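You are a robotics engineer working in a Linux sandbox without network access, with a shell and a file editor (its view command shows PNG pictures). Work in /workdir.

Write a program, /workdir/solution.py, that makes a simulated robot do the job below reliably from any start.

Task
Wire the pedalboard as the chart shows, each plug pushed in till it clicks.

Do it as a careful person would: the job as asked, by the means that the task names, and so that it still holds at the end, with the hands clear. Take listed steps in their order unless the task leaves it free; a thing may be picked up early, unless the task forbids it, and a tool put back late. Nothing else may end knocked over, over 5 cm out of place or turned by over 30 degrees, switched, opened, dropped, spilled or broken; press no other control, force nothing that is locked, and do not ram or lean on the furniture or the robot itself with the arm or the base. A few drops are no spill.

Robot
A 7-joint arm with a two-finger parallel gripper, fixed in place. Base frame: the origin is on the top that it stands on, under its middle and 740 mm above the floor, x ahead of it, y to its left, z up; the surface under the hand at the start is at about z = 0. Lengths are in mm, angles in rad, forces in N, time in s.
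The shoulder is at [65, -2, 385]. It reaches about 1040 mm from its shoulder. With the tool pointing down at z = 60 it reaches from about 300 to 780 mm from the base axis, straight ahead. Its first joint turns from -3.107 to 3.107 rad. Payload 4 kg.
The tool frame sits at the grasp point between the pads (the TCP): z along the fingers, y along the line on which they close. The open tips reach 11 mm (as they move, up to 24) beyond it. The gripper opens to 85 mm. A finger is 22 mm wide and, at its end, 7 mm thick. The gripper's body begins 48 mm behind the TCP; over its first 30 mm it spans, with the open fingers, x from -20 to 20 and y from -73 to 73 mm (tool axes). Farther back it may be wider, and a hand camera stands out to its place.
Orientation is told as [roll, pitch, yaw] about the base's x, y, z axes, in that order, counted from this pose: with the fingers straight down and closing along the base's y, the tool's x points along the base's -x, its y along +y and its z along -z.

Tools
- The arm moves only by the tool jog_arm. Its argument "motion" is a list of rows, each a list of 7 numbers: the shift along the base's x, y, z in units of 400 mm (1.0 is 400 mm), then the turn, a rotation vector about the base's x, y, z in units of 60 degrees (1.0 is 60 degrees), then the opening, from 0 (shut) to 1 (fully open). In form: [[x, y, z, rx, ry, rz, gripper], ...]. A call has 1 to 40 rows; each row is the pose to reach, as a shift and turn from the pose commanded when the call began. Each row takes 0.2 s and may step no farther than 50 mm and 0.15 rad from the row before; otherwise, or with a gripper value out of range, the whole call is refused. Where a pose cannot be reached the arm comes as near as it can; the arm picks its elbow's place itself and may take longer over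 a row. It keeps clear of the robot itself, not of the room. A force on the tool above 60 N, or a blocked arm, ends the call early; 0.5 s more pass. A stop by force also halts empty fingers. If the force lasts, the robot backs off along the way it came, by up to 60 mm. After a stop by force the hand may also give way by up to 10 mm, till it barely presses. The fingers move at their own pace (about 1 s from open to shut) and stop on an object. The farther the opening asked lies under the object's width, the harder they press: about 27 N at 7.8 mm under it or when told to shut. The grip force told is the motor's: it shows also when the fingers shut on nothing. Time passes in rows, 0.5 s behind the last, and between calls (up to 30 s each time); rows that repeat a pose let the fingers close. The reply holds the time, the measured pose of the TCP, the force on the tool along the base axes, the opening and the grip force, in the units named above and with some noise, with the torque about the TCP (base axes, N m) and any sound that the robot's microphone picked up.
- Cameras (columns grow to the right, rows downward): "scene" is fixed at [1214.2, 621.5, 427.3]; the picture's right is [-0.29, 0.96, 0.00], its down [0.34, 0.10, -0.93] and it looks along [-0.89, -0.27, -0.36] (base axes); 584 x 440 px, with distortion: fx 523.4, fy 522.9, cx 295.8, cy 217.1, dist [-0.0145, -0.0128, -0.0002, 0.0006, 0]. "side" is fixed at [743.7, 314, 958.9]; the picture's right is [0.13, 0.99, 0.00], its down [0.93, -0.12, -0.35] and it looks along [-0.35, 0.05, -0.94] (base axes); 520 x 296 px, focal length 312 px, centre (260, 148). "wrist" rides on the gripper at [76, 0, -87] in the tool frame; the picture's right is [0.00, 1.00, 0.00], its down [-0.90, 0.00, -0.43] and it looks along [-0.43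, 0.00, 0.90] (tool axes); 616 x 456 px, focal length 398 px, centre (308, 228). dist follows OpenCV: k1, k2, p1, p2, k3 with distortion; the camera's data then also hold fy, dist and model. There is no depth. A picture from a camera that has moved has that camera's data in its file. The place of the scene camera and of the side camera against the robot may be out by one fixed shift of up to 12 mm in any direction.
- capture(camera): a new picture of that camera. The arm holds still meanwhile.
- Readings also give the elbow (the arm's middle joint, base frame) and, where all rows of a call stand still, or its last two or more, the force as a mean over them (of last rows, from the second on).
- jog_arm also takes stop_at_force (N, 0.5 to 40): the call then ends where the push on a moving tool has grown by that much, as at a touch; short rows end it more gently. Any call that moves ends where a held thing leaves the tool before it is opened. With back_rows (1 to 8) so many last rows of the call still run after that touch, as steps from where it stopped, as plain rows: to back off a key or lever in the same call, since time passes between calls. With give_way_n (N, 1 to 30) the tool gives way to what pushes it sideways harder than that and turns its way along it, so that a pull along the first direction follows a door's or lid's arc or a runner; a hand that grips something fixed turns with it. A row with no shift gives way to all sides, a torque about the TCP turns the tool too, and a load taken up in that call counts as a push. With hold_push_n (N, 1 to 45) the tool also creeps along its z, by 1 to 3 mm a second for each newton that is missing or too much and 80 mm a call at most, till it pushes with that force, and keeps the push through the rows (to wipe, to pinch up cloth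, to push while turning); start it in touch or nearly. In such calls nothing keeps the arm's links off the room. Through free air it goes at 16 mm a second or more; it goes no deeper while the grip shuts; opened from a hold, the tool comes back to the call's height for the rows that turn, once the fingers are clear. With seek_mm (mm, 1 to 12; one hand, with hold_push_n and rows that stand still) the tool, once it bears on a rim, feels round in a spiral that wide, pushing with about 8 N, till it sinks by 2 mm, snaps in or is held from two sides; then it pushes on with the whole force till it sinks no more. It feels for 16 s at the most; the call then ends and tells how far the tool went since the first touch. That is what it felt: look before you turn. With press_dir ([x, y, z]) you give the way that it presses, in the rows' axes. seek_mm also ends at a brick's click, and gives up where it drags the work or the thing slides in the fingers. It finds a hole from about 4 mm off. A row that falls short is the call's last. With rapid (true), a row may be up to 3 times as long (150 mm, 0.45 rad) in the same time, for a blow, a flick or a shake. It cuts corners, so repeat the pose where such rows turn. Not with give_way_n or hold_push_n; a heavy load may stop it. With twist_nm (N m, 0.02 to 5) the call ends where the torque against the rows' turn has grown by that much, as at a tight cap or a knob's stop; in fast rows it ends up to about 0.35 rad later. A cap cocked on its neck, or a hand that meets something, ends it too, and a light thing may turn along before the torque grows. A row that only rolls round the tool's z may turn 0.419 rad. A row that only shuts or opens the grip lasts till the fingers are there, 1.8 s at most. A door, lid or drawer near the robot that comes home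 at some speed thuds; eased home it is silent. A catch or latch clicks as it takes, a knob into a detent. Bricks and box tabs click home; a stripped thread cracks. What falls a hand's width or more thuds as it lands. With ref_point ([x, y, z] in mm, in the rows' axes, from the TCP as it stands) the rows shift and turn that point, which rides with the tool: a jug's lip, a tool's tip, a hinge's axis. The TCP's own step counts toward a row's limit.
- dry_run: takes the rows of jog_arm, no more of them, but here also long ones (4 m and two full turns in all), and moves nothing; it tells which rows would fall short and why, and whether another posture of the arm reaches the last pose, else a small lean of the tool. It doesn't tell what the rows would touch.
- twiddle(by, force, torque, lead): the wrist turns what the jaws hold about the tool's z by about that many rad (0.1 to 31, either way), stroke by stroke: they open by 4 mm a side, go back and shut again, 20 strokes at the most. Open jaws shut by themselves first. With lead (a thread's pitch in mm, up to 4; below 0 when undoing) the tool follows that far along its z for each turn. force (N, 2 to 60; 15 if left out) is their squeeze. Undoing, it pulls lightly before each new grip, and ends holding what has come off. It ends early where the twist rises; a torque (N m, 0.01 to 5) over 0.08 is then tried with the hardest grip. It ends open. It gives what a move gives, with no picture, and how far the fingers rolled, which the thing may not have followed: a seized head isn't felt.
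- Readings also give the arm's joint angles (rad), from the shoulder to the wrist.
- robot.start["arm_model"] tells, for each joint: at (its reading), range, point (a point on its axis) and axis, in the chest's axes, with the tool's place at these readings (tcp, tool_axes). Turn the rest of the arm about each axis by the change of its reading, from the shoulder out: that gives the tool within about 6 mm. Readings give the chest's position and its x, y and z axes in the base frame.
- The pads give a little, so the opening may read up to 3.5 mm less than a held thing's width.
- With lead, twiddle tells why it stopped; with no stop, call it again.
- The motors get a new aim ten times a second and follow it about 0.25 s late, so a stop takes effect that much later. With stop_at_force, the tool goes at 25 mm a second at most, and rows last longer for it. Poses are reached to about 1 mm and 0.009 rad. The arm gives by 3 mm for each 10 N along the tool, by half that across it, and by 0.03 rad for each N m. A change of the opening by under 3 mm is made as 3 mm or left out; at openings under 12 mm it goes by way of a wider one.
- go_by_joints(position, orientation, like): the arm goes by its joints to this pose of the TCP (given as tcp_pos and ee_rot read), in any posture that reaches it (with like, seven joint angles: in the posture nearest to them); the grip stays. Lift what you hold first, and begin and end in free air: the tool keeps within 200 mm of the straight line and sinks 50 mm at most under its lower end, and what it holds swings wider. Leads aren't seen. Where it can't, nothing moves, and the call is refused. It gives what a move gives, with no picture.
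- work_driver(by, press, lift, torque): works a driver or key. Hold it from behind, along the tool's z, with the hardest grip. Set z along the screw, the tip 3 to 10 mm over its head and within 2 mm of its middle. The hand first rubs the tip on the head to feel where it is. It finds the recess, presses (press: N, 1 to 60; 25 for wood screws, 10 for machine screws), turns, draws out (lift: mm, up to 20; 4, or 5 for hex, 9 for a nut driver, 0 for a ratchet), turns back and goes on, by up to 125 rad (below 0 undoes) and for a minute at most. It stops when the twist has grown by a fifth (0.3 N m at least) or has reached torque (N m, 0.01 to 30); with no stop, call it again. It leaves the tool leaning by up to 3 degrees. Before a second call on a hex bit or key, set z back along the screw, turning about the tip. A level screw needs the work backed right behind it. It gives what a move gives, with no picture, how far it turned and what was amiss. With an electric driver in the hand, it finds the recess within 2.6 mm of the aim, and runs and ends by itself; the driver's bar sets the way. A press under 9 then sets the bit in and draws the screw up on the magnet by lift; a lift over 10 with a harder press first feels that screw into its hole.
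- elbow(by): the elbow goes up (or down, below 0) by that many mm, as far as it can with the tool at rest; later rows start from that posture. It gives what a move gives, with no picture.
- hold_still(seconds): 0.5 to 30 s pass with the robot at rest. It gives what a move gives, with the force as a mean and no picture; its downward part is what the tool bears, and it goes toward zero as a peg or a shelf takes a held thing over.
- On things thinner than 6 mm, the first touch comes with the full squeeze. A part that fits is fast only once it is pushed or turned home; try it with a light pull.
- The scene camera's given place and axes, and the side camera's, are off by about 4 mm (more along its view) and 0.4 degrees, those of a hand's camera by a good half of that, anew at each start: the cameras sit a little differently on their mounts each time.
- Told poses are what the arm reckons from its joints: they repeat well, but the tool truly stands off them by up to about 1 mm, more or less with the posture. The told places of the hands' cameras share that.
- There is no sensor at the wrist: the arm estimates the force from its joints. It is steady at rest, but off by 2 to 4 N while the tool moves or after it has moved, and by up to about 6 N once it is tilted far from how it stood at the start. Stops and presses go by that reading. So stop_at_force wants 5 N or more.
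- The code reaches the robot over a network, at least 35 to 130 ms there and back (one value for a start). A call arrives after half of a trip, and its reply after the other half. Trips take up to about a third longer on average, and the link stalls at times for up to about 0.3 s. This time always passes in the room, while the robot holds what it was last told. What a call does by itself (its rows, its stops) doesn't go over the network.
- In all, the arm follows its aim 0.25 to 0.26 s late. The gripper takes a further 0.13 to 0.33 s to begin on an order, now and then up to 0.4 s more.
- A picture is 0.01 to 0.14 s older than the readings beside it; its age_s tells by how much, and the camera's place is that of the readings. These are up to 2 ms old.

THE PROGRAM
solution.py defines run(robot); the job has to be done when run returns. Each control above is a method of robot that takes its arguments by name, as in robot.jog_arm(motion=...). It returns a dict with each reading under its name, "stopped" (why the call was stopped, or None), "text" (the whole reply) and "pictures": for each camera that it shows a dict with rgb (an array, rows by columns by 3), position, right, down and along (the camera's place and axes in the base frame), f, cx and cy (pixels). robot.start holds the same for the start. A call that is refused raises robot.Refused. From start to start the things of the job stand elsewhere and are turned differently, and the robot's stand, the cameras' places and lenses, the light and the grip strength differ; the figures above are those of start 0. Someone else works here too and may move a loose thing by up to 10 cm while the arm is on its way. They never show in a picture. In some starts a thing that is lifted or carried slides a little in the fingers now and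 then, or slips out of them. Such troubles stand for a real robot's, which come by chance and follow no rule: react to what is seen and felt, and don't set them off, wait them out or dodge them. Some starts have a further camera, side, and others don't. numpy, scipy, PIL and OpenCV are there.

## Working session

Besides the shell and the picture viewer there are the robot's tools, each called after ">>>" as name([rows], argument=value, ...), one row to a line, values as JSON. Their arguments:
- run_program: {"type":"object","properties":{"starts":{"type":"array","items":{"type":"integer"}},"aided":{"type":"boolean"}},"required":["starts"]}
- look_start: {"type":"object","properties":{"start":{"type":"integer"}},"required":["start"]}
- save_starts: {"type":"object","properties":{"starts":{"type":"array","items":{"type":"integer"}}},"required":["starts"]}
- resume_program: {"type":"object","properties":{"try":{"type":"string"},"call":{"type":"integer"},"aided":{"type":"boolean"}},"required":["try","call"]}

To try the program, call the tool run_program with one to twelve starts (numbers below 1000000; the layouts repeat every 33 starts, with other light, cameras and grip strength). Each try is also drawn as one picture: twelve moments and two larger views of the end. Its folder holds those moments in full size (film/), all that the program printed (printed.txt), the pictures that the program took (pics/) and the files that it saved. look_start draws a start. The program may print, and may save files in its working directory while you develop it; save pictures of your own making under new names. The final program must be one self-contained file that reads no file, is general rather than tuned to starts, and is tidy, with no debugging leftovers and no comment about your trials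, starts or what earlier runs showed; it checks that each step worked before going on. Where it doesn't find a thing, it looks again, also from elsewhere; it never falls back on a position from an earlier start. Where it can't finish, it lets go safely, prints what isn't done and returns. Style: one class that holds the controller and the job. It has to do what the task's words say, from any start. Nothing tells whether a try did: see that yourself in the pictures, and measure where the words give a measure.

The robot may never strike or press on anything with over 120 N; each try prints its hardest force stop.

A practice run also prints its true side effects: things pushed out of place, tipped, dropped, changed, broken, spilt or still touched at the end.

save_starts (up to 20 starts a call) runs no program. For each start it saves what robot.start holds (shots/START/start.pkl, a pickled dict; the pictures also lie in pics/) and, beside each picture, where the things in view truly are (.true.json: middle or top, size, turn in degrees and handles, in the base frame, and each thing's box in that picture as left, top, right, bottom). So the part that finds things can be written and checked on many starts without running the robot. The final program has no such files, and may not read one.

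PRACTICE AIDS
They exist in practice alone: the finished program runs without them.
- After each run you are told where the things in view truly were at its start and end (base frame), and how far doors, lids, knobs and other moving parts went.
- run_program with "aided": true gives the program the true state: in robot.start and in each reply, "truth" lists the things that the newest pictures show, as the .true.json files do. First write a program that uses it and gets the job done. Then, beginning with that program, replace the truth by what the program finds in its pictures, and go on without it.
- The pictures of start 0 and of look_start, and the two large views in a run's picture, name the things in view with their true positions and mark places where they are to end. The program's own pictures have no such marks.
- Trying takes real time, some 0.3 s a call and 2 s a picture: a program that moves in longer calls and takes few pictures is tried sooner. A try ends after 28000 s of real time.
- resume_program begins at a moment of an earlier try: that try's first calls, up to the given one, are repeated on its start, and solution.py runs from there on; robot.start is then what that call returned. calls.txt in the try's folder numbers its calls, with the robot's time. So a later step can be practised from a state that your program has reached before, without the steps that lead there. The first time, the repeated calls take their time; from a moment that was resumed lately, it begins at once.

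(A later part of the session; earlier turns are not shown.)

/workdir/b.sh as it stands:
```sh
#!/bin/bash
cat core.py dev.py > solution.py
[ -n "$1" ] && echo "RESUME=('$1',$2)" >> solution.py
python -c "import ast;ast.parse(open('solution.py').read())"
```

```bash
cd /workdir && sed -n 740,1090p core.py
```

```text
                  if np.hypot(*(other - plug)[:2]) > 13]
        return cv2.GaussianBlur(ramp(np.max(parts, 0), .3, .8), (0, 0), 1)

    def collides(self, position, attitude, opening):
        """Whether the fingers or the hand would meet the board or a plug in a jack."""
        x, y, height = grid([-1, 0, 1], np.linspace(-1, 1, 13), np.arange(0, 100, 6)).T
        x = x * np.interp(height, [37, 45, 70, 100], [11, 14, 20, 25])
        y = y * (opening / 2 + np.interp(height, [0, 25, 45, 58, 100], [7, 14, 31, 31, 40]))
        u, n, z = self.local(position + np.c_[x, y, TIPS - height] @ attitude.T).T
        by_plug = (abs(u[:, None] - JACKS[list(self.plugged)]) < 9).any(1)
        return ((abs(u) < 258) & (n > -2) & (z < 88) | by_plug & (n > -55) & (abs(z - JACK_Z) < 9)).any()

    def plan_grip(self, plug, cord, occupied, failed):
        """Chooses the grip and the way in that keep the fingers clearest of other plugs and cords."""
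        holds = [(place, plug + np.r_[place * heading(plug[3]), 0], float(radius(np.array(place))), cost)
                 for place, cost in PLACES]
        holds += [('cord', spot, 2.5, CORD_COST) for spot in cord[1::2]]
        plans = []
        for (place, spot, size, cost), (lean, margin, opening, extra) in itertools.product(holds, STANCES):
            axis = heading(self.board[2] + spot[3])
            attitude = self.attitude(spot[:3], spot[3], lean, 21 * UP, margin)

            def lowest(half_width):
                return 11 * abs(attitude[2, 0]) + (half_width + 7) * abs(attitude[2, 1])

            opening -= 1.4 * (7 - size)
            depth = min((spot[2] - .3 - lowest(size)) / -attitude[2, 2], 10)
            position = self.world(spot[:3]) - (TIPS - depth) * attitude[:, 2]
            bite = depth + 8 * abs(np.tan(lean))
            firm = size == 7 and bite > 2.2 and lean < 20 * DEG
            cost += extra + 4 * ramp(-bite, -4.5, 1) + 2 * (size == 7 and not firm)
            cost += 60 * self.collides(position, attitude, opening) + 10 * (place == 'cord') * lean
            reach = np.linalg.norm(position + attitude @ WRIST - self.shoulder)
            cost += .5 * abs(reach - np.clip(reach, WRIST_REACH[0] - 5, WRIST_REACH[1] + 5))
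            beside = opening / 2 + np.array([.5, 3.5, 6.5])
            pads = grid(np.linspace(-11, 11, 7), np.r_[-beside, beside], TIPS - np.array([3, 9]))
            cost += 40 * occupied(position + pads.reshape(-1, 2, 3) @ attitude.T).max(1).mean()
            column = grid(np.linspace(-13, 13, 8), np.linspace(-1, 1, 11) * (opening / 2 + 7), TIPS - np.arange(21, 52, 6))
            for along, aside, detour in ENTRIES:
                entry = along * axis + aside * np.cross(UP, axis)
                hanging = occupied(position + entry + column.reshape(-1, 6, 3) @ attitude.T).max(1).mean()
                total = cost + detour + 25 * hanging
                total += sum(.6 * (place != 'cord') + .6 * (place == old[0]) + .6 * ((along, aside) == old[1:])
                             + ((place, along, aside) == old) for old in failed)
                if detour and self.collides(position + entry + BRUSH_Z * UP, attitude, opening):
                    total += 60
                plans.append(dict(cost=total, key=(place, along, aside), stance=(lean, margin), position=position,
                                  attitude=attitude, entry=entry, opening=opening, firm=firm, width=2 * size,
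                                  rest=lowest(opening / 2) - lowest(size)))
        plans.sort(key=lambda plan: plan['cost'])
        while True:
            plan = plans[0]
            plans = [other for other in plans if other['stance'] != plan['stance']]
            if not plans or self.reachable(plan['position'], plan['attitude']):
                return plan

    def tug(self):
        """Drags the gripped cord back from the board, so that its plug comes out into the open."""
        position, attitude = self.aim
        away = unit(attitude[:, 0] * [1, 1, 0] - .8 * heading(self.board[2] + np.pi / 2))
        self.move((position + 2 * UP, attitude, 0, 4), (position + 70 * away + 3 * UP, attitude, 0, 5), stop_at_force=9)
        self.release()

    def slip_out(self, plug, occupied):
        """Draws a plug just taken back along the table till no cord hangs over its pin."""
        axis = heading(plug[3])
        places = np.arange(12, TIP + 6, 3)
        over = grid(places, np.arange(-9, 10, 3), np.arange(6, 52, 3)) @ [axis, np.cross(UP, axis), UP]
        covered = places[occupied(self.world(plug[:3] + over).reshape(len(places), -1, 3)).max(1) > .5]
        position, attitude = self.aim
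        for length in np.arange(TIP + 10 - min(covered, default=TIP + 10), 5, -8):
            goal = position - length * heading(self.board[2] + plug[3]) + 3 * UP
            if not self.collides(goal, attitude, 14):
                self.move((position + 2 * UP, attitude, 0, 4), (goal, attitude, 0, 5), stop_at_force=9)
                return

    def pick(self, plug, plan):
        """Takes a lying plug by the planned grip; False, with the hand withdrawn, if it isn't in the fingers."""
        position, attitude, opening = plan['position'], plan['attitude'], plan['opening']
        back = attitude[:, 2] / attitude[2, 2]

        def leg(height, entry, step):
            return position + entry + back * height, attitude, opening, step

        above = leg(122 - position[2], plan['entry'], 30)
        self.travel(above)
        self.move(above, leg(68, plan['entry'], 30))
        rest = plan['rest'] + 1
        arrived = self.move(leg(BRUSH_Z, plan['entry'], 5), leg(BRUSH_Z, 0, 5), leg(rest, 0, 3), stop_at_force=8)
        if arrived or np.linalg.norm(self.pose()[0] - position - back * rest) < 2:
            self.move((position, attitude, opening, 5))
            self.grip(0)
            if abs(self.reply['grip_width'] - plan['width'] - .2) < (1 if plan['width'] == 14 else 2.5):
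                reached, reached_attitude = self.pose()
                axis = heading(self.board[2] + plug[3]) @ reached_attitude
                self.hold = np.r_[(self.world(plug[:3]) - reached) @ reached_attitude * [1, 0, 1], np.arctan2(axis[2], -axis[0])]
                return True
        self.release(opening)
        return False

    def holding(self):
        return self.reply['grip_width'] > 5

    def held_leg(self, point, way=90 * DEG, step=10):
        """The leg that lays the held plug level, with its barrel at a point of the board frame."""
        return self.leg(point, way, self.hold[3] + .012, self.hold[:3], 0, step)

    def carry(self, goal, way=90 * DEG):
        """Lifts the held plug clear of the board, takes it over the cords and lowers it to the goal."""
        position, attitude = self.aim
        start = self.local(position + attitude @ self.hold[:3])
        tip = self.local(position + attitude @ (self.hold[:3] + TIP * np.array([-np.cos(self.hold[3]), 0, np.sin(self.hold[3])])))
        used = JACKS[list(self.plugged)]

        def passes(first, second, margin):
            return ((used > min(first, second) - margin) & (used < max(first, second) + margin)).any()

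        room = (60 if passes(start[0], tip[0], 14) and start[2] < JACK_Z - 8 else 12) + max(tip[1], start[1])
        out = -heading(self.board[2] + np.pi / 2) * max(room, 0)
        height = 72 if passes(start[0], goal[0], 28) else max(goal[2] + 8, 28)
        turning = np.array([start[0], min(start[1] - max(room, 0), -62), height])
        legs = [(position + out + 4 * UP, attitude, 0, 8), (position + out + (height - start[2]) * UP, attitude, 0, 10)]
        legs += [(legs[-1][0] + self.world(turning) - self.world([*turning[:1], start[1] - max(room, 0), height]), attitude, 0, 10),
                 self.held_leg([goal[0], goal[1], height], way), self.held_leg(goal, way, 5)]
        return self.move(*legs, stop_at_force=11) and self.holding()

    def release(self, opening=22):
        self.hold = None
        self.grip(opening)
        self.withdraw()

    def lay_down(self, goal=None):
        """Lays the held plug on the table, at the goal (u, n) or else right below, and lets go."""
        if goal is not None and self.holding():
            self.carry([*goal, 24])
        if self.holding():
            position, attitude = self.aim
            corners = grid([-11, 11], [-18, 18], [TIPS]) @ attitude.T
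            drop = min((position + attitude @ self.hold[:3])[2] - LYING_Z, position[2] + corners[:, 2].min()) - 1
            out = heading(self.board[2] + np.pi / 2) * max(self.local(position)[1] + 80, 0) * (goal is None)
            self.move((position - out, attitude, 0, 8), (position - out - drop * UP, attitude, 0, 4), stop_at_force=7)
        self.release()

    def free_spot(self, plug, occupied, low, high):
        """A place (u, n) between low and high where a plug can lie clear of the others and in easy reach."""
        def cost(spot):
            point = np.array([*spot, LYING_Z])
            crowd = occupied(self.world(point + grid(np.arange(-20, 21, 4), np.arange(-34, 48, 4), [0]))[:, None]).mean()
            roll = np.arcsin(self.attitude(point, 90 * DEG, 10 * DEG, 21 * UP)[2, 1])
            return 15 * crowd + (roll / (10 * DEG)) ** 2 + np.hypot(*(spot - plug[:2])) / 100

        spots = sorted(grid(np.arange(low, high + 1, 10), np.arange(-150, -74, 15)), key=cost)
        return next((spot for spot in spots[:12] if self.reachable(*self.held_leg([*spot, LYING_Z])[:2])), spots[0])

    # ---- Plugging in

    def push(self, depth):
        """Pushes the held plug on from the given depth, yielding sideways, till it clicks or is at its end."""
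        ahead, start = heading(self.board[2] + np.pi / 2), self.pose()[0]
        self.heard.clear()
        sent, step = 0, PIN + 5 - depth
        while True:
            moving = self.nudge(ahead * step, 4, give_way_n=3)
            sent, step = sent + step, 2.5
            gone = (self.pose()[0] - start) @ ahead
            clicked = any('snap' in sound or 'click' in sound for sound in self.heard)
            force = -ahead @ self.reply['contact_force']
            if clicked or not moving or depth + gone > PIN + 6 or force > (21 if depth + gone > PIN - 4 else 24):
                break
            if sent - gone > 24:
                break
        if moving:
            self.nudge(-ahead * max(sent - gone - 1, 0), 6)
        self.aim = self.pose()
        return clicked

    def insert(self, colour, jack):
        """Takes the held plug to a jack and pushes it in; the hand ends empty and withdrawn."""
        def at(depth, miss=(0, 0)):
            return np.array([JACKS[jack] + miss[0], depth - TIP, JACK_Z + miss[1]])

        if not self.carry(at(-15)):
            return self.lay_down()
        for miss in ((0, 0), (0, 0), (0, -2.5), (0, 2.5)):
            view = self.look()
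            if not self.faces(view, jack) or self.fit_held(view, colour) < .3 or self.fouled(view, colour, jack):
                break
            if not -8 * DEG < self.hold[3] < 30 * DEG or self.hold[2] > TIPS + .5:
                break
            position, attitude, _, _ = self.held_leg(at(PIN / 2, miss))
            ahead = heading(self.board[2] + np.pi / 2)
            position = position - ahead * PIN / 2
            self.move((position - 7 * ahead, attitude, 0, 5))
            reached, reached_attitude = self.pose()
            self.move((self.aim[0] + position - 4 * ahead - reached, attitude @ reached_attitude.T @ self.aim[1], 0, 5))
            self.nudge(16 * ahead, 3, stop_at_force=7)
            depth = (self.pose()[0] - position) @ ahead
            if not self.holding():
                break
            if depth > 7.5:
                self.plugged[jack] = colour
                if self.push(depth):
                    self.clicked.add(jack)
                return self.release()
            self.aim = self.pose()
            self.move(self.held_leg(at(-15), step=5))
        self.lay_down()

    def press_home(self, jack, gap):
        """Takes hold of a plug that stands in its jack and pushes it home; draws it out if it won't go."""
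        point, carried = np.array([JACKS[jack], PIN - TIP - gap - 4, JACK_Z]), 12 * UP
        position, attitude, _, _ = self.leg(point, lean=8 * DEG, carried=carried)
        back = attitude[:, 2] / attitude[2, 2]
        above = position + 70 * back, attitude, 23, 30
        self.travel(above)
        self.move(above)
        if self.move((position, attitude, 23, 4), stop_at_force=8):
            self.grip(0)
        if abs(self.reply['grip_width'] - 14.2) > 1:
            return self.release()
        if self.push(PIN - gap):
            self.clicked.add(jack)
            return self.release()
        if self.nudge(-heading(self.board[2] + np.pi / 2) * (PIN + 12), 4, stop_at_force=6 if gap < 2 else 14):
            del self.plugged[jack]
            self.hold = np.r_[carried + [-4, 0, 0], 8 * DEG]
            return self.lay_down()
        if gap < 2:
            self.clicked.add(jack)
        self.aim = self.pose()
        self.release()

    # ---- The job

    def fetch(self, colour, side, failed):
        """Picks up a loose plug; returns it, whether the grip will do for plugging in, and the obstacle map."""
        located = self.locate(colour, side)
        if not located:
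            return None
        plug, views = located
        cord = self.trace_cord(views[-1], colour, plug)
        clutters = [self.clutter(view, colour, plug, cord) for view in views]

        def occupied(points):
            return np.min([self.sample(view, mask, points, outside=1) for view, mask in zip(views, clutters)], 0)

        plan = self.plan_grip(plug, cord, occupied, failed)
        if not self.pick(plug, plan):
            failed.append(plan['key'])
        elif plan['key'][0] == 'cord':
            self.tug()
            failed.clear()
        else:
            self.slip_out(plug, occupied)
            return plug, plan['firm'], occupied
        return None

    def set_aside(self, colour, edge):
        """Moves a lead to the left of the given u, where the cords of the others won't hang over it."""
        failed = []
        for _ in range(5):
            plugs = self.lying[colour]
            if plugs[-1][0] < edge - 12:
                return
            side, limit = (0, edge - 70) if len(plugs) > 1 and plugs[0][0] > edge - 55 else (-1, edge - 25)
            taken = self.fetch(colour, side, failed)
            if taken:
                self.lay_down(self.free_spot(taken[0], taken[2], limit - 10, limit))
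                self.overview(limit + 80)

    def plug_in(self, colour, side, jack, stays_left):
        """Gets a plug of the lead clicked into the jack, mending whatever goes amiss on the way."""
        failed = []
        for _ in range(8):
            if jack in self.plugged and jack not in self.clicked:
                view = self.overview(JACKS[jack], -100, 230)
                gap = self.jack_gap(view, jack) if jack in self.plugged else None
                if gap is None:
                    self.plugged.pop(jack, None)
                else:
                    self.press_home(jack, gap)
            elif jack not in self.plugged:
                taken = self.fetch(colour, side, failed)
                if taken and taken[1]:
                    self.insert(colour, jack)
                elif taken:
                    plug, _, occupied = taken
                    used = JACKS[list(self.plugged) or [jack]]
                    if JACKS[jack] > used.min() and stays_left and colour in self.plugged.values():
                        span = JACKS[jack] - 20, JACKS[jack] + 20
                    else:
                        span = (used.min() - 70, used.min() - 30) if stays_left else (used.max() + 45, used.max() + 145)
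                    self.lay_down(self.free_spot(plug, occupied, *span))
            if jack in self.clicked:
                return

    def inspect(self):
        """Looks along the jacks and forgets the click of every plug that stands off its seat."""
        for u in (-125, 0, 125):
            view = self.overview(u, -105, 240)
            for jack in list(self.clicked):
                gap = self.jack_gap(view, jack) if abs(JACKS[jack] - u) < 70 else None
                if gap is not None and gap > 4:
                    self.clicked.discard(jack)

    def plan_steps(self, lines):
        """Short lines go in from the left, each with the next lead; the longest goes last, over the others."""
        for place in ((0, -190, 410), (-130, -190), (130, -190), (0, -290, 400)):
            if sum(len(plugs) for plugs in self.lying.values()) < 2 * len(lines):
                self.overview(*place)
        colours = sorted(self.lying, key=lambda colour: np.mean(self.lying[colour], 0)[0])
        if len(colours) < len(lines):
            raise LookupError('too few leads were found')
        *short, longest = sorted(lines, key=lambda line: (line[1] - line[0], line[0]))
        steps = [(colour, 0, jack, False) for colour, line in zip(colours[1:], short) for jack in line]
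        return steps + [(colours[0], -1, jack, True) for jack in longest[::-1]]

    def wire(self, steps):
        for _ in range(3):
            for colour, side, jack, stays_left in steps:
                if jack not in self.clicked:
                    self.plug_in(colour, side, jack, stays_left)
            self.inspect()
            if len(self.clicked) == len(steps):
                return

    def run(self):
        lines = []
        try:
            lines = self.survey()
            steps = self.plan_steps(lines)
            self.set_aside(steps[-1][0], JACKS[min(lines)[0]])
            self.wire(steps)
        except (LookupError, self.robot.Refused) as trouble:
            print('Stopped early:', trouble)
            if self.hold is not None:
                self.lay_down()
        missing = [jack for line in lines for jack in line if jack not in self.clicked]
        for jack in missing:
            print(f"Not done: {('IN', 'OUT')[jack % 2]} of the {PEDAL_COLOURS[self.pedals[jack // 2]]} pedal.")
        if not lines:
            print('Not done: no lead is plugged in.')
        elif not missing:
            print('All plugs have clicked in.')


def run(robot):
    Wiring(robot).run()
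```

```bash
cd /workdir && ./b.sh && cp core.py core_v2.py && tail -3 solution.py && cat an.sh lg.sh
```

```text
        except Exception: traceback.print_exc(file=f)
        d.say('END',sorted(d.clicked),'real %.0f'%(time.time()-d.t0))
    print(len(d.clicked),'clicked')
#!/bin/bash
# anomalies only
for d in runs/$1; do r=${d#runs/}; echo "== $r"; ./lg.sh $r 400 | python3 -c "
import sys,re
step='';out=[]
for l in sys.stdin:
    l=l.strip()
    m=re.search(r'STEP (\w+) \S+ (\d+)',l)
    if m: step=m.group(1)[0]+m.group(2); continue
    if 'SEARCH' in l and not step: continue
    if 'CHART' in l and sorted(re.findall(r'\((\d), (\d)\)',l))==[('0','2'),('1','3'),('2','4'),('3','5'),('4','1')]: continue
    m=re.search(r'LOCATE.*err \[(.*)\] (\S+)',l)
    if m and max(abs(float(x)) for x in m.group(1).split())<3.5 and abs(float(m.group(2)))<5: continue
    m=re.search(r'PLAN.*cost (\S+).*firm',l)
    if m and float(m.group(1))<3: continue
    m=re.search(r'HELD (\S+) \[(.*?)\] moved \[(.*?)\]',l)
    if m and float(m.group(1))>.7 and abs(float(m.group(3).split()[3]))<4 and float(m.group(2).split()[2])<24: continue
    m=re.search(r'peak (\d+) click',l)
    if m and int(m.group(1))<21: continue
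    if 'All plugs' in l or 'SLIP OUT' in l: continue
    l=re.sub(r' +',' ',l); l=re.sub(r'STOP stopped in row (\d+): the force on the tool changed.*',r'STOP r\1',l); l=re.sub(r'err \[[^]]*\] \S+ F','F',l); l=l.replace('[1, 2, 3, 4, 5, 6, 7, 8, 9, 10]','all')
    out.append(step+' '+l[:150]); 
print('\n'.join(out[:${2:-40}]))
"; done
#!/bin/bash
# condensed log
grep -E '^\[|^   BOARD|STOP |^Not|^Stop|^All|Trace|Error|File' runs/$1/log.txt | grep -vE "HEARD.*snap" | sed -E 's/ J \[[^]]*\]//' | cut -c1-${2:-170}
```

>>> run_program(starts=[1,2,4,5,7,9,11,12,13,15,16,30], aided=true)

```text
start 1: the program ran to its end; ended at 443 s after 270 calls; force stops 0; side effects: none; picture: runs/018_start1/film.png
truly, at the start (base frame, mm): red patch lead middle [305.0, 149.0, 3.0]; red patch plug middle [205.0, 252.0, 7.0], turned 38.0 degrees; red patch plug middle [248.0, 274.0, 7.0], turned 34.0 degrees; yellow patch lead middle [372.0, 206.0, 3.0]; yellow patch plug middle [294.0, 317.0, 7.0], turned 28.0 degrees; yellow patch plug middle [336.0, 335.0, 7.0], turned 23.0 degrees; blue patch lead middle [466.0, 325.0, 3.0]; blue patch plug middle [350.0, 395.0, 7.0], turned 49.0 degrees; blue patch plug middle [381.0, 431.0, 7.0], turned 49.0 degrees; white patch lead middle [582.0, 375.0, 4.0]; white patch plug middle [457.0, 430.0, 7.0], turned 57.0 degrees; white patch plug middle [484.0, 469.0, 7.0], turned 54.0 degrees; green patch lead middle [595.0, 427.0, 4.0]; green patch plug middle [500.0, 527.0, 7.0], turned 35.0 degrees; green patch plug middle [540.0, 552.0, 7.0], turned 33.0 degrees
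truly, at the end (base frame, mm): red patch lead middle [380.0, 387.0, 32.0]; red patch plug middle [200.0, 372.0, 44.0], turned 44.0 degrees; red patch plug middle [405.0, 565.0, 44.0], turned 43.0 degrees; yellow patch lead middle [302.0, 292.0, 22.0]; yellow patch plug middle [167.0, 340.0, 44.0], turned 44.0 degrees; yellow patch plug middle [260.0, 428.0, 44.0], turned 43.0 degrees; blue patch lead middle [362.0, 346.0, 22.0]; blue patch plug middle [227.0, 396.0, 44.0], turned 43.0 degrees; blue patch plug middle [320.0, 484.0, 44.0], turned 43.0 degrees; white patch lead middle [418.0, 402.0, 24.0]; white patch plug middle [286.0, 453.0, 44.0], turned 44.0 degrees; white patch plug middle [379.0, 540.0, 44.0], turned 43.0 degrees; green patch lead middle [473.0, 449.0, 26.0]; green patch plug middle [346.0, 509.0, 44.0], turned 44.0 degrees; green patch plug middle [439.0, 596.0, 44.0], turned 43.0 degrees; pedalboard middle [246.0, 529.0, 43.0], turned 43.0 degrees
10 clicked

start 2: the program ran to its end; ended at 381 s after 234 calls; force stops 0; side effects: none; picture: runs/018_start2/film.png
truly, at the start (base frame, mm): red patch lead middle [421.0, 130.0, 3.0]; red patch plug middle [292.0, 186.0, 7.0], turned 57.0 degrees; red patch plug middle [319.0, 226.0, 7.0], turned 57.0 degrees; yellow patch lead middle [501.0, 216.0, 3.0]; yellow patch plug middle [377.0, 265.0, 7.0], turned 59.0 degrees; yellow patch plug middle [400.0, 307.0, 7.0], turned 57.0 degrees; blue patch lead middle [549.0, 276.0, 3.0]; blue patch plug middle [432.0, 348.0, 7.0], turned 47.0 degrees; blue patch plug middle [466.0, 383.0, 7.0], turned 46.0 degrees; white patch lead middle [669.0, 373.0, 3.0]; white patch plug middle [540.0, 411.0, 7.0], turned 59.0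 degrees; white patch plug middle [557.0, 456.0, 7.0], turned 63.0 degrees; green patch lead middle [702.0, 405.0, 5.0]; green patch plug middle [619.0, 514.0, 7.0], turned 31.0 degrees; green patch plug middle [650.0, 531.0, 7.0], turned 31.0 degrees; wiring chart middle [244.0, 631.0, 133.0], turned 45.0 degrees
truly, at the end (base frame, mm): red patch lead middle [513.0, 353.0, 26.0]; red patch plug middle [336.0, 326.0, 44.0], turned 47.0 degrees; red patch plug middle [528.0, 531.0, 44.0], turned 46.0 degrees; yellow patch lead middle [432.0, 245.0, 23.0]; yellow patch plug middle [304.0, 293.0, 44.0], turned 47.0 degrees; yellow patch plug middle [392.0, 385.0, 44.0], turned 47.0 degrees; blue patch lead middle [492.0, 304.0, 23.0]; blue patch plug middle [360.0, 352.0, 44.0], turned 47.0 degrees; blue patch plug middle [448.0, 445.0, 44.0], turned 46.0 degrees; white patch lead middle [530.0, 363.0, 36.0]; white patch plug middle [416.0, 413.0, 44.0], turned 47.0 degrees; white patch plug middle [504.0, 505.0, 44.0], turned 46.0 degrees; green patch lead middle [610.0, 426.0, 22.0]; green patch plug middle [472.0, 472.0, 44.0], turned 47.0 degrees; green patch plug middle [560.0, 565.0, 44.0], turned 46.0 degrees; pedalboard middle [371.0, 486.0, 43.0], turned 47.0 degrees
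10 clicked

start 4: the program ran to its end; ended at 423 s after 240 calls; force stops 0; side effects: none; picture: runs/018_start4/film.png
truly, at the start (base frame, mm): red patch lead middle [320.0, -24.0, 3.0]; red patch plug middle [313.0, 116.0, 7.0], turned -7.0 degrees; red patch plug middle [361.0, 110.0, 7.0], turned -7.0 degrees; yellow patch lead middle [417.0, -20.0, 3.0]; yellow patch plug middle [397.0, 113.0, 7.0], turned -2.0 degrees; yellow patch plug middle [445.0, 111.0, 7.0], turned -2.0 degrees; blue patch lead middle [568.0, -11.0, 4.0]; blue patch plug middle [524.0, 119.0, 7.0], turned 9.0 degrees; blue patch plug middle [570.0, 124.0, 7.0], turned 10.0 degrees; white patch lead middle [613.0, -3.0, 4.0]; white patch plug middle [634.0, 129.0, 7.0], turned -17.0 degrees; white patch plug middle [672.0, 123.0, 7.0], turned -18.0 degrees; green patch lead middle [749.0, 0.0, 3.0]; green patch plug middle [728.0, 136.0, 7.0], turned -1.0 degrees; green patch plug middle [776.0, 135.0, 7.0], turned -1.0 degrees
truly, at the end (base frame, mm): red patch lead middle [558.0, 89.0, 33.0]; red patch plug middle [420.0, 207.0, 44.0], turned -2.0 degrees; red patch plug middle [702.0, 196.0, 44.0], turned -2.0 degrees; yellow patch lead middle [434.0, 78.0, 23.0]; yellow patch plug middle [375.0, 208.0, 44.0], turned -2.0 degrees; yellow patch plug middle [502.0, 203.0, 44.0], turned -2.0 degrees; blue patch lead middle [515.0, 73.0, 24.0]; blue patch plug middle [456.0, 205.0, 44.0], turned -2.0 degrees; blue patch plug middle [584.0, 200.0, 44.0], turned -2.0 degrees; white patch lead middle [595.0, 70.0, 22.0]; white patch plug middle [538.0, 202.0, 44.0], turned -2.0 degrees; white patch plug middle [666.0, 197.0, 44.0], turned -2.0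 degrees; green patch lead middle [678.0, 64.0, 23.0]; green patch plug middle [620.0, 198.0, 44.0], turned -2.0 degrees; green patch plug middle [748.0, 193.0, 44.0], turned -2.0 degrees; pedalboard middle [564.0, 284.0, 43.0], turned -2.0 degrees
10 clicked

start 5: the program ran to its end; ended at 695 s after 459 calls; force stops 0; side effects: none; picture: runs/018_start5/film.png
truly, at the start (base frame, mm): red patch lead middle [237.0, 179.0, 3.0]; red patch plug middle [176.0, 305.0, 7.0], turned 16.0 degrees; red patch plug middle [222.0, 318.0, 7.0], turned 16.0 degrees; yellow patch lead middle [399.0, 280.0, 3.0]; yellow patch plug middle [288.0, 357.0, 7.0], turned 45.0 degrees; yellow patch plug middle [322.0, 391.0, 7.0], turned 45.0 degrees; blue patch lead middle [471.0, 387.0, 3.0]; blue patch plug middle [346.0, 439.0, 7.0], turned 58.0 degrees; blue patch plug middle [370.0, 479.0, 7.0], turned 53.0 degrees; white patch lead middle [538.0, 414.0, 7.0]; white patch plug middle [456.0, 523.0, 7.0], turned -141.0 degrees; white patch plug middle [504.0, 539.0, 9.0], turned -171.0 degrees; green patch lead middle [612.0, 536.0, 3.0]; green patch plug middle [510.0, 629.0, 7.0], turned 38.0 degrees; green patch plug middle [548.0, 658.0, 7.0], turned 38.0 degrees
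truly, at the end (base frame, mm): red patch lead middle [388.0, 441.0, 26.0]; red patch plug middle [209.0, 414.0, 44.0], turned 46.0 degrees; red patch plug middle [404.0, 617.0, 44.0], turned 46.0 degrees; yellow patch lead middle [313.0, 337.0, 23.0]; yellow patch plug middle [177.0, 381.0, 44.0], turned 46.0 degrees; yellow patch plug middle [266.0, 473.0, 44.0], turned 46.0 degrees; blue patch lead middle [372.0, 397.0, 24.0]; blue patch plug middle [234.0, 440.0, 44.0], turned 46.0 degrees; blue patch plug middle [322.0, 532.0, 44.0], turned 46.0 degrees; white patch lead middle [418.0, 457.0, 34.0]; white patch plug middle [291.0, 499.0, 44.0], turned -134.0 degrees; white patch plug middle [379.0, 591.0, 44.0], turned -137.0 degrees; green patch lead middle [484.0, 511.0, 22.0]; green patch plug middle [347.0, 558.0, 44.0], turned 46.0 degrees; green patch plug middle [436.0, 650.0, 44.0], turned 46.0 degrees; pedalboard middle [247.0, 573.0, 43.0], turned 46.0 degrees
10 clicked

start 7: the program ran to its end; ended at 377 s after 222 calls; force stops 0; side effects: none; picture: runs/018_start7/film.png
truly, at the start (base frame, mm): red patch lead middle [399.0, 228.0, 4.0]; red patch plug middle [256.0, 246.0, 7.0], turned 73.0 degrees; red patch plug middle [277.0, 289.0, 7.0], turned 73.0 degrees; yellow patch lead middle [430.0, 281.0, 4.0]; yellow patch plug middle [308.0, 339.0, 7.0], turned 54.0 degrees; yellow patch plug middle [337.0, 379.0, 7.0], turned 53.0 degrees; blue patch lead middle [481.0, 342.0, 3.0]; blue patch plug middle [384.0, 438.0, 7.0], turned 35.0 degrees; blue patch plug middle [423.0, 466.0, 7.0], turned 35.0 degrees; white patch lead middle [566.0, 422.0, 4.0]; white patch plug middle [465.0, 515.0, 7.0], turned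 38.0 degrees; white patch plug middle [505.0, 544.0, 7.0], turned 34.0 degrees; green patch lead middle [600.0, 483.0, 5.0]; green patch plug middle [539.0, 604.0, 7.0], turned 20.0 degrees; green patch plug middle [568.0, 618.0, 7.0], turned 19.0 degrees; wiring chart middle [151.0, 698.0, 133.0], turned 45.0 degrees
truly, at the end (base frame, mm): red patch lead middle [435.0, 425.0, 32.0]; red patch plug middle [256.0, 408.0, 44.0], turned 44.0 degrees; red patch plug middle [459.0, 603.0, 44.0], turned 43.0 degrees; yellow patch lead middle [357.0, 328.0, 22.0]; yellow patch plug middle [223.0, 377.0, 44.0], turned 44.0 degrees; yellow patch plug middle [315.0, 465.0, 44.0], turned 44.0 degrees; blue patch lead middle [420.0, 385.0, 22.0]; blue patch plug middle [283.0, 432.0, 44.0], turned 44.0 degrees; blue patch plug middle [374.0, 522.0, 44.0], turned 44.0 degrees; white patch lead middle [473.0, 439.0, 23.0]; white patch plug middle [341.0, 490.0, 44.0], turned 44.0 degrees; white patch plug middle [434.0, 578.0, 44.0], turned 44.0 degrees; green patch lead middle [527.0, 488.0, 26.0]; green patch plug middle [400.0, 547.0, 44.0], turned 44.0 degrees; green patch plug middle [493.0, 635.0, 44.0], turned 43.0 degrees; pedalboard middle [300.0, 566.0, 43.0], turned 44.0 degrees
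10 clicked

start 9: the program ran to its end; ended at 432 s after 254 calls; force stops 0; side effects: none; picture: runs/018_start9/film.png
truly, at the start (base frame, mm): red patch lead middle [503.0, 195.0, 3.0]; red patch plug middle [368.0, 226.0, 7.0], turned 69.0 degrees; red patch plug middle [384.0, 271.0, 7.0], turned 63.0 degrees; yellow patch lead middle [542.0, 261.0, 3.0]; yellow patch plug middle [425.0, 323.0, 7.0], turned 47.0 degrees; yellow patch plug middle [452.0, 362.0, 7.0], turned 52.0 degrees; blue patch lead middle [606.0, 294.0, 3.0]; blue patch plug middle [495.0, 373.0, 7.0], turned 45.0 degrees; blue patch plug middle [529.0, 406.0, 7.0], turned 45.0 degrees; white patch lead middle [678.0, 331.0, 3.0]; white patch plug middle [582.0, 429.0, 7.0], turned 34.0 degrees; white patch plug middle [622.0, 456.0, 7.0], turned 34.0 degrees; green patch lead middle [767.0, 405.0, 3.0]; green patch plug middle [653.0, 483.0, 7.0], turned 46.0 degrees; green patch plug middle [687.0, 517.0, 7.0], turned 46.0 degrees; pedalboard middle [377.0, 498.0, 43.0], turned 46.0 degrees
truly, at the end (base frame, mm): red patch lead middle [516.0, 361.0, 32.0]; red patch plug middle [337.0, 339.0, 44.0], turned 45.0 degrees; red patch plug middle [535.0, 540.0, 44.0], turned 45.0 degrees; yellow patch lead middle [442.0, 263.0, 23.0]; yellow patch plug middle [305.0, 307.0, 44.0], turned 46.0 degrees; yellow patch plug middle [395.0, 398.0, 44.0], turned 45.0 degrees; blue patch lead middle [499.0, 319.0, 23.0]; blue patch plug middle [362.0, 365.0, 44.0], turned 46.0 degrees; blue patch plug middle [453.0, 456.0, 44.0], turned 45.0 degrees; white patch lead middle [557.0, 377.0, 23.0]; white patch plug middle [420.0, 424.0, 44.0], turned 46.0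 degrees; white patch plug middle [510.0, 515.0, 44.0], turned 45.0 degrees; green patch lead middle [615.0, 434.0, 23.0]; green patch plug middle [478.0, 482.0, 44.0], turned 46.0 degrees; green patch plug middle [567.0, 573.0, 44.0], turned 45.0 degrees; pedalboard middle [377.0, 498.0, 43.0], turned 46.0 degrees
10 clicked

start 11: the program ran to its end; ended at 456 s after 259 calls; force stops 0; side effects: none; picture: runs/018_start11/film.png
truly, at the start (base frame, mm): red patch lead middle [322.0, 80.0, 3.0]; red patch plug middle [245.0, 196.0, 7.0], turned 24.0 degrees; red patch plug middle [289.0, 216.0, 7.0], turned 24.0 degrees; yellow patch lead middle [490.0, 162.0, 3.0]; yellow patch plug middle [380.0, 241.0, 7.0], turned 44.0 degrees; yellow patch plug middle [415.0, 274.0, 7.0], turned 44.0 degrees; blue patch lead middle [528.0, 280.0, 3.0]; blue patch plug middle [412.0, 352.0, 7.0], turned 48.0 degrees; blue patch plug middle [444.0, 388.0, 7.0], turned 48.0 degrees; white patch lead middle [620.0, 336.0, 3.0]; white patch plug middle [497.0, 396.0, 7.0], turned 54.0 degrees; white patch plug middle [525.0, 435.0, 7.0], turned 54.0 degrees; green patch lead middle [697.0, 452.0, 3.0]; green patch plug middle [572.0, 510.0, 7.0], turned 55.0 degrees; green patch plug middle [599.0, 549.0, 7.0], turned 55.0 degrees; pedalboard middle [284.0, 422.0, 43.0], turned 45.0 degrees
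truly, at the end (base frame, mm): red patch lead middle [421.0, 284.0, 26.0]; red patch plug middle [243.0, 264.0, 44.0], turned 45.0 degrees; red patch plug middle [443.0, 462.0, 44.0], turned 44.0 degrees; yellow patch lead middle [345.0, 185.0, 23.0]; yellow patch plug middle [210.0, 231.0, 44.0], turned 45.0 degrees; yellow patch plug middle [301.0, 321.0, 44.0], turned 45.0 degrees; blue patch lead middle [400.0, 237.0, 23.0]; blue patch plug middle [268.0, 289.0, 44.0], turned 45.0 degrees; blue patch plug middle [360.0, 378.0, 44.0], turned 45.0 degrees; white patch lead middle [440.0, 294.0, 36.0]; white patch plug middle [326.0, 347.0, 44.0], turned 45.0 degrees; white patch plug middle [418.0, 436.0, 44.0], turned 45.0 degrees; green patch lead middle [521.0, 354.0, 22.0]; green patch plug middle [385.0, 404.0, 44.0], turned 45.0 degrees; green patch plug middle [475.0, 494.0, 44.0], turned 45.0 degrees; pedalboard middle [284.0, 422.0, 43.0], turned 45.0 degrees
10 clicked

start 12: the program ran to its end; ended at 448 s after 256 calls; force stops 0; side effects: none; picture: runs/018_start12/film.png
truly, at the start (base frame, mm): red patch lead middle [233.0, -24.0, 3.0]; red patch plug middle [276.0, 109.0, 7.0], turned -28.0 degrees; red patch plug middle [319.0, 86.0, 7.0], turned -28.0 degrees; yellow patch lead middle [429.0, 13.0, 3.0]; yellow patch plug middle [392.0, 143.0, 7.0], turned 5.0 degrees; yellow patch plug middle [440.0, 147.0, 7.0], turned 5.0 degrees; blue patch lead middle [524.0, 22.0, 3.0]; blue patch plug middle [491.0, 154.0, 7.0], turned 4.0 degrees; blue patch plug middle [538.0, 158.0, 7.0], turned 4.0 degrees; white patch lead middle [613.0, -8.0, 3.0]; white patch plug middle [595.0, 128.0, 7.0], turned -3.0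 degrees; white patch plug middle [643.0, 126.0, 7.0], turned -3.0 degrees; green patch lead middle [704.0, -40.0, 3.0]; green patch plug middle [697.0, 98.0, 7.0], turned -7.0 degrees; green patch plug middle [744.0, 92.0, 7.0], turned -7.0 degrees; pedalboard middle [471.0, 289.0, 43.0], turned 0.0 degrees
truly, at the end (base frame, mm): red patch lead middle [479.0, 96.0, 27.0]; red patch plug middle [331.0, 206.0, 44.0], turned 1.0 degrees; red patch plug middle [612.0, 207.0, 44.0], turned 0.0 degrees; yellow patch lead middle [348.0, 77.0, 23.0]; yellow patch plug middle [284.0, 205.0, 44.0], turned 0.0 degrees; yellow patch plug middle [412.0, 206.0, 44.0], turned 0.0 degrees; blue patch lead middle [431.0, 76.0, 24.0]; blue patch plug middle [366.0, 206.0, 44.0], turned 0.0 degrees; blue patch plug middle [494.0, 206.0, 44.0], turned 0.0 degrees; white patch lead middle [497.0, 77.0, 26.0]; white patch plug middle [448.0, 205.0, 44.0], turned 0.0 degrees; white patch plug middle [576.0, 205.0, 44.0], turned 0.0 degrees; green patch lead middle [589.0, 75.0, 23.0]; green patch plug middle [530.0, 206.0, 44.0], turned 0.0 degrees; green patch plug middle [658.0, 207.0, 44.0], turned 0.0 degrees; pedalboard middle [471.0, 290.0, 43.0], turned 0.0 degrees
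10 clicked

start 13: the program ran to its end; ended at 392 s after 224 calls; force stops 0; side effects: none; picture: runs/018_start13/film.png
truly, at the start (base frame, mm): red patch lead middle [397.0, 76.0, 3.0]; red patch plug middle [309.0, 184.0, 7.0], turned 29.0 degrees; red patch plug middle [351.0, 208.0, 7.0], turned 29.0 degrees; yellow patch lead middle [480.0, 184.0, 3.0]; yellow patch plug middle [384.0, 279.0, 7.0], turned 35.0 degrees; yellow patch plug middle [423.0, 307.0, 7.0], turned 35.0 degrees; blue patch lead middle [568.0, 264.0, 3.0]; blue patch plug middle [471.0, 360.0, 7.0], turned 36.0 degrees; blue patch plug middle [509.0, 388.0, 7.0], turned 36.0 degrees; white patch lead middle [678.0, 355.0, 3.0]; white patch plug middle [559.0, 424.0, 7.0], turned 50.0 degrees; white patch plug middle [590.0, 460.0, 7.0], turned 50.0 degrees; green patch lead middle [723.0, 425.0, 3.0]; green patch plug middle [606.0, 498.0, 7.0], turned 48.0 degrees; green patch plug middle [639.0, 534.0, 7.0], turned 48.0 degrees
truly, at the end (base frame, mm): red patch lead middle [508.0, 372.0, 32.0]; red patch plug middle [328.0, 354.0, 44.0], turned 45.0 degrees; red patch plug middle [530.0, 551.0, 44.0], turned 44.0 degrees; yellow patch lead middle [432.0, 275.0, 22.0]; yellow patch plug middle [296.0, 322.0, 44.0], turned 45.0 degrees; yellow patch plug middle [387.0, 411.0, 44.0], turned 44.0 degrees; blue patch lead middle [490.0, 331.0, 23.0]; blue patch plug middle [354.0, 379.0, 44.0], turned 45.0 degrees; blue patch plug middle [445.0, 469.0, 44.0], turned 44.0 degrees; white patch lead middle [549.0, 388.0, 23.0]; white patch plug middle [413.0, 436.0, 44.0], turned 45.0 degrees; white patch plug middle [504.0, 526.0, 44.0], turned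 44.0 degrees; green patch lead middle [608.0, 445.0, 23.0]; green patch plug middle [471.0, 494.0, 44.0], turned 45.0 degrees; green patch plug middle [562.0, 584.0, 44.0], turned 44.0 degrees; pedalboard middle [371.0, 512.0, 43.0], turned 45.0 degrees
10 clicked

start 15: the program ran to its end; ended at 431 s after 252 calls; force stops 0; side effects: none; picture: runs/018_start15/film.png
truly, at the start (base frame, mm): red patch lead middle [394.0, 105.0, 3.0]; red patch plug middle [287.0, 194.0, 7.0], turned 40.0 degrees; red patch plug middle [323.0, 225.0, 7.0], turned 40.0 degrees; yellow patch lead middle [478.0, 221.0, 3.0]; yellow patch plug middle [352.0, 269.0, 7.0], turned 59.0 degrees; yellow patch plug middle [377.0, 310.0, 7.0], turned 59.0 degrees; blue patch lead middle [549.0, 250.0, 3.0]; blue patch plug middle [439.0, 330.0, 7.0], turned 44.0 degrees; blue patch plug middle [473.0, 363.0, 7.0], turned 44.0 degrees; white patch lead middle [597.0, 321.0, 3.0]; white patch plug middle [489.0, 405.0, 7.0], turned 42.0 degrees; white patch plug middle [525.0, 437.0, 7.0], turned 42.0 degrees; green patch lead middle [709.0, 437.0, 3.0]; green patch plug middle [582.0, 490.0, 7.0], turned 57.0 degrees; green patch plug middle [608.0, 530.0, 7.0], turned 57.0 degrees; pedalboard middle [324.0, 457.0, 43.0], turned 43.0 degrees
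truly, at the end (base frame, mm): red patch lead middle [456.0, 313.0, 29.0]; red patch plug middle [277.0, 300.0, 44.0], turned 43.0 degrees; red patch plug middle [484.0, 490.0, 44.0], turned 42.0 degrees; yellow patch lead middle [376.0, 218.0, 23.0]; yellow patch plug middle [243.0, 269.0, 44.0], turned 43.0 degrees; yellow patch plug middle [337.0, 356.0, 44.0], turned 43.0 degrees; blue patch lead middle [435.0, 269.0, 28.0]; blue patch plug middle [303.0, 325.0, 44.0], turned 43.0 degrees; blue patch plug middle [397.0, 411.0, 44.0], turned 43.0 degrees; white patch lead middle [498.0, 327.0, 23.0]; white patch plug middle [363.0, 380.0, 44.0], turned 43.0 degrees; white patch plug middle [457.0, 467.0, 44.0], turned 43.0 degrees; green patch lead middle [559.0, 382.0, 23.0]; green patch plug middle [423.0, 436.0, 44.0], turned 43.0 degrees; green patch plug middle [517.0, 523.0, 44.0], turned 43.0 degrees; pedalboard middle [324.0, 457.0, 43.0], turned 43.0 degrees
10 clicked

start 16: the program ran to its end; ended at 461 s after 261 calls; force stops 0; side effects: none; picture: runs/018_start16/film.png
truly, at the start (base frame, mm): red patch lead middle [316.0, 196.0, 3.0]; red patch plug middle [193.0, 264.0, 7.0], turned 51.0 degrees; red patch plug middle [223.0, 301.0, 7.0], turned 51.0 degrees; yellow patch lead middle [355.0, 264.0, 3.0]; yellow patch plug middle [247.0, 344.0, 7.0], turned 43.0 degrees; yellow patch plug middle [282.0, 377.0, 7.0], turned 43.0 degrees; blue patch lead middle [455.0, 353.0, 3.0]; blue patch plug middle [326.0, 376.0, 7.0], turned 65.0 degrees; blue patch plug middle [334.0, 428.0, 7.0], turned 68.0 degrees; white patch lead middle [470.0, 386.0, 6.0]; white patch plug middle [396.0, 506.0, 7.0], turned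 23.0 degrees; white patch plug middle [437.0, 512.0, 7.0], turned 28.0 degrees; green patch lead middle [590.0, 495.0, 3.0]; green patch plug middle [479.0, 577.0, 7.0], turned 43.0 degrees; green patch plug middle [514.0, 610.0, 7.0], turned 43.0 degrees
truly, at the end (base frame, mm): red patch lead middle [342.0, 404.0, 32.0]; red patch plug middle [163.0, 384.0, 44.0], turned 45.0 degrees; red patch plug middle [362.0, 583.0, 44.0], turned 44.0 degrees; yellow patch lead middle [268.0, 307.0, 22.0]; yellow patch plug middle [131.0, 351.0, 44.0], turned 45.0 degrees; yellow patch plug middle [221.0, 442.0, 44.0], turned 45.0 degrees; blue patch lead middle [325.0, 362.0, 23.0]; blue patch plug middle [189.0, 409.0, 44.0], turned 45.0 degrees; blue patch plug middle [279.0, 499.0, 44.0], turned 45.0 degrees; white patch lead middle [383.0, 420.0, 23.0]; white patch plug middle [247.0, 468.0, 44.0], turned 45.0 degrees; white patch plug middle [337.0, 558.0, 44.0], turned 45.0 degrees; green patch lead middle [443.0, 477.0, 23.0]; green patch plug middle [305.0, 525.0, 44.0], turned 45.0 degrees; green patch plug middle [395.0, 616.0, 44.0], turned 45.0 degrees; pedalboard middle [204.0, 542.0, 43.0], turned 45.0 degrees
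10 clicked

start 30: the program ran to its end; ended at 464 s after 287 calls; force stops 0; side effects: none; picture: runs/018_start30/film.png
truly, at the start (base frame, mm): red patch lead middle [437.0, -147.0, 3.0]; red patch plug middle [417.0, -9.0, 7.0], turned -2.0 degrees; red patch plug middle [465.0, -10.0, 7.0], turned -2.0 degrees; yellow patch lead middle [564.0, -178.0, 3.0]; yellow patch plug middle [539.0, -46.0, 7.0], turned 0.0 degrees; yellow patch plug middle [587.0, -45.0, 7.0], turned 0.0 degrees; blue patch lead middle [642.0, -159.0, 3.0]; blue patch plug middle [618.0, -25.0, 7.0], turned 0.0 degrees; blue patch plug middle [666.0, -25.0, 7.0], turned 0.0 degrees; white patch lead middle [734.0, -181.0, 3.0]; white patch plug middle [700.0, -49.0, 7.0], turned 4.0 degrees; white patch plug middle [748.0, -45.0, 7.0], turned 4.0 degrees; green patch lead middle [858.0, -209.0, 3.0]; green patch plug middle [830.0, -74.0, 7.0], turned 2.0 degrees; green patch plug middle [878.0, -73.0, 7.0], turned 2.0 degrees; pedalboard middle [649.0, 144.0, 43.0], turned 1.0 degrees
truly, at the end (base frame, mm): red patch lead middle [654.0, -49.0, 26.0]; red patch plug middle [510.0, 59.0, 44.0], turned 2.0 degrees; red patch plug middle [791.0, 65.0, 44.0], turned 0.0 degrees; yellow patch lead middle [529.0, -69.0, 23.0]; yellow patch plug middle [464.0, 58.0, 44.0], turned 1.0 degrees; yellow patch plug middle [592.0, 61.0, 44.0], turned 1.0 degrees; blue patch lead middle [606.0, -68.0, 23.0]; blue patch plug middle [546.0, 61.0, 44.0], turned 1.0 degrees; blue patch plug middle [674.0, 62.0, 44.0], turned 1.0 degrees; white patch lead middle [674.0, -54.0, 36.0]; white patch plug middle [628.0, 62.0, 44.0], turned 1.0 degrees; white patch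 plug middle [756.0, 64.0, 44.0], turned 1.0 degrees; green patch lead middle [773.0, -66.0, 22.0]; green patch plug middle [710.0, 64.0, 44.0], turned 1.0 degrees; green patch plug middle [838.0, 66.0, 44.0], turned 1.0 degrees; pedalboard middle [649.0, 146.0, 43.0], turned 1.0 degrees
10 clicked
```

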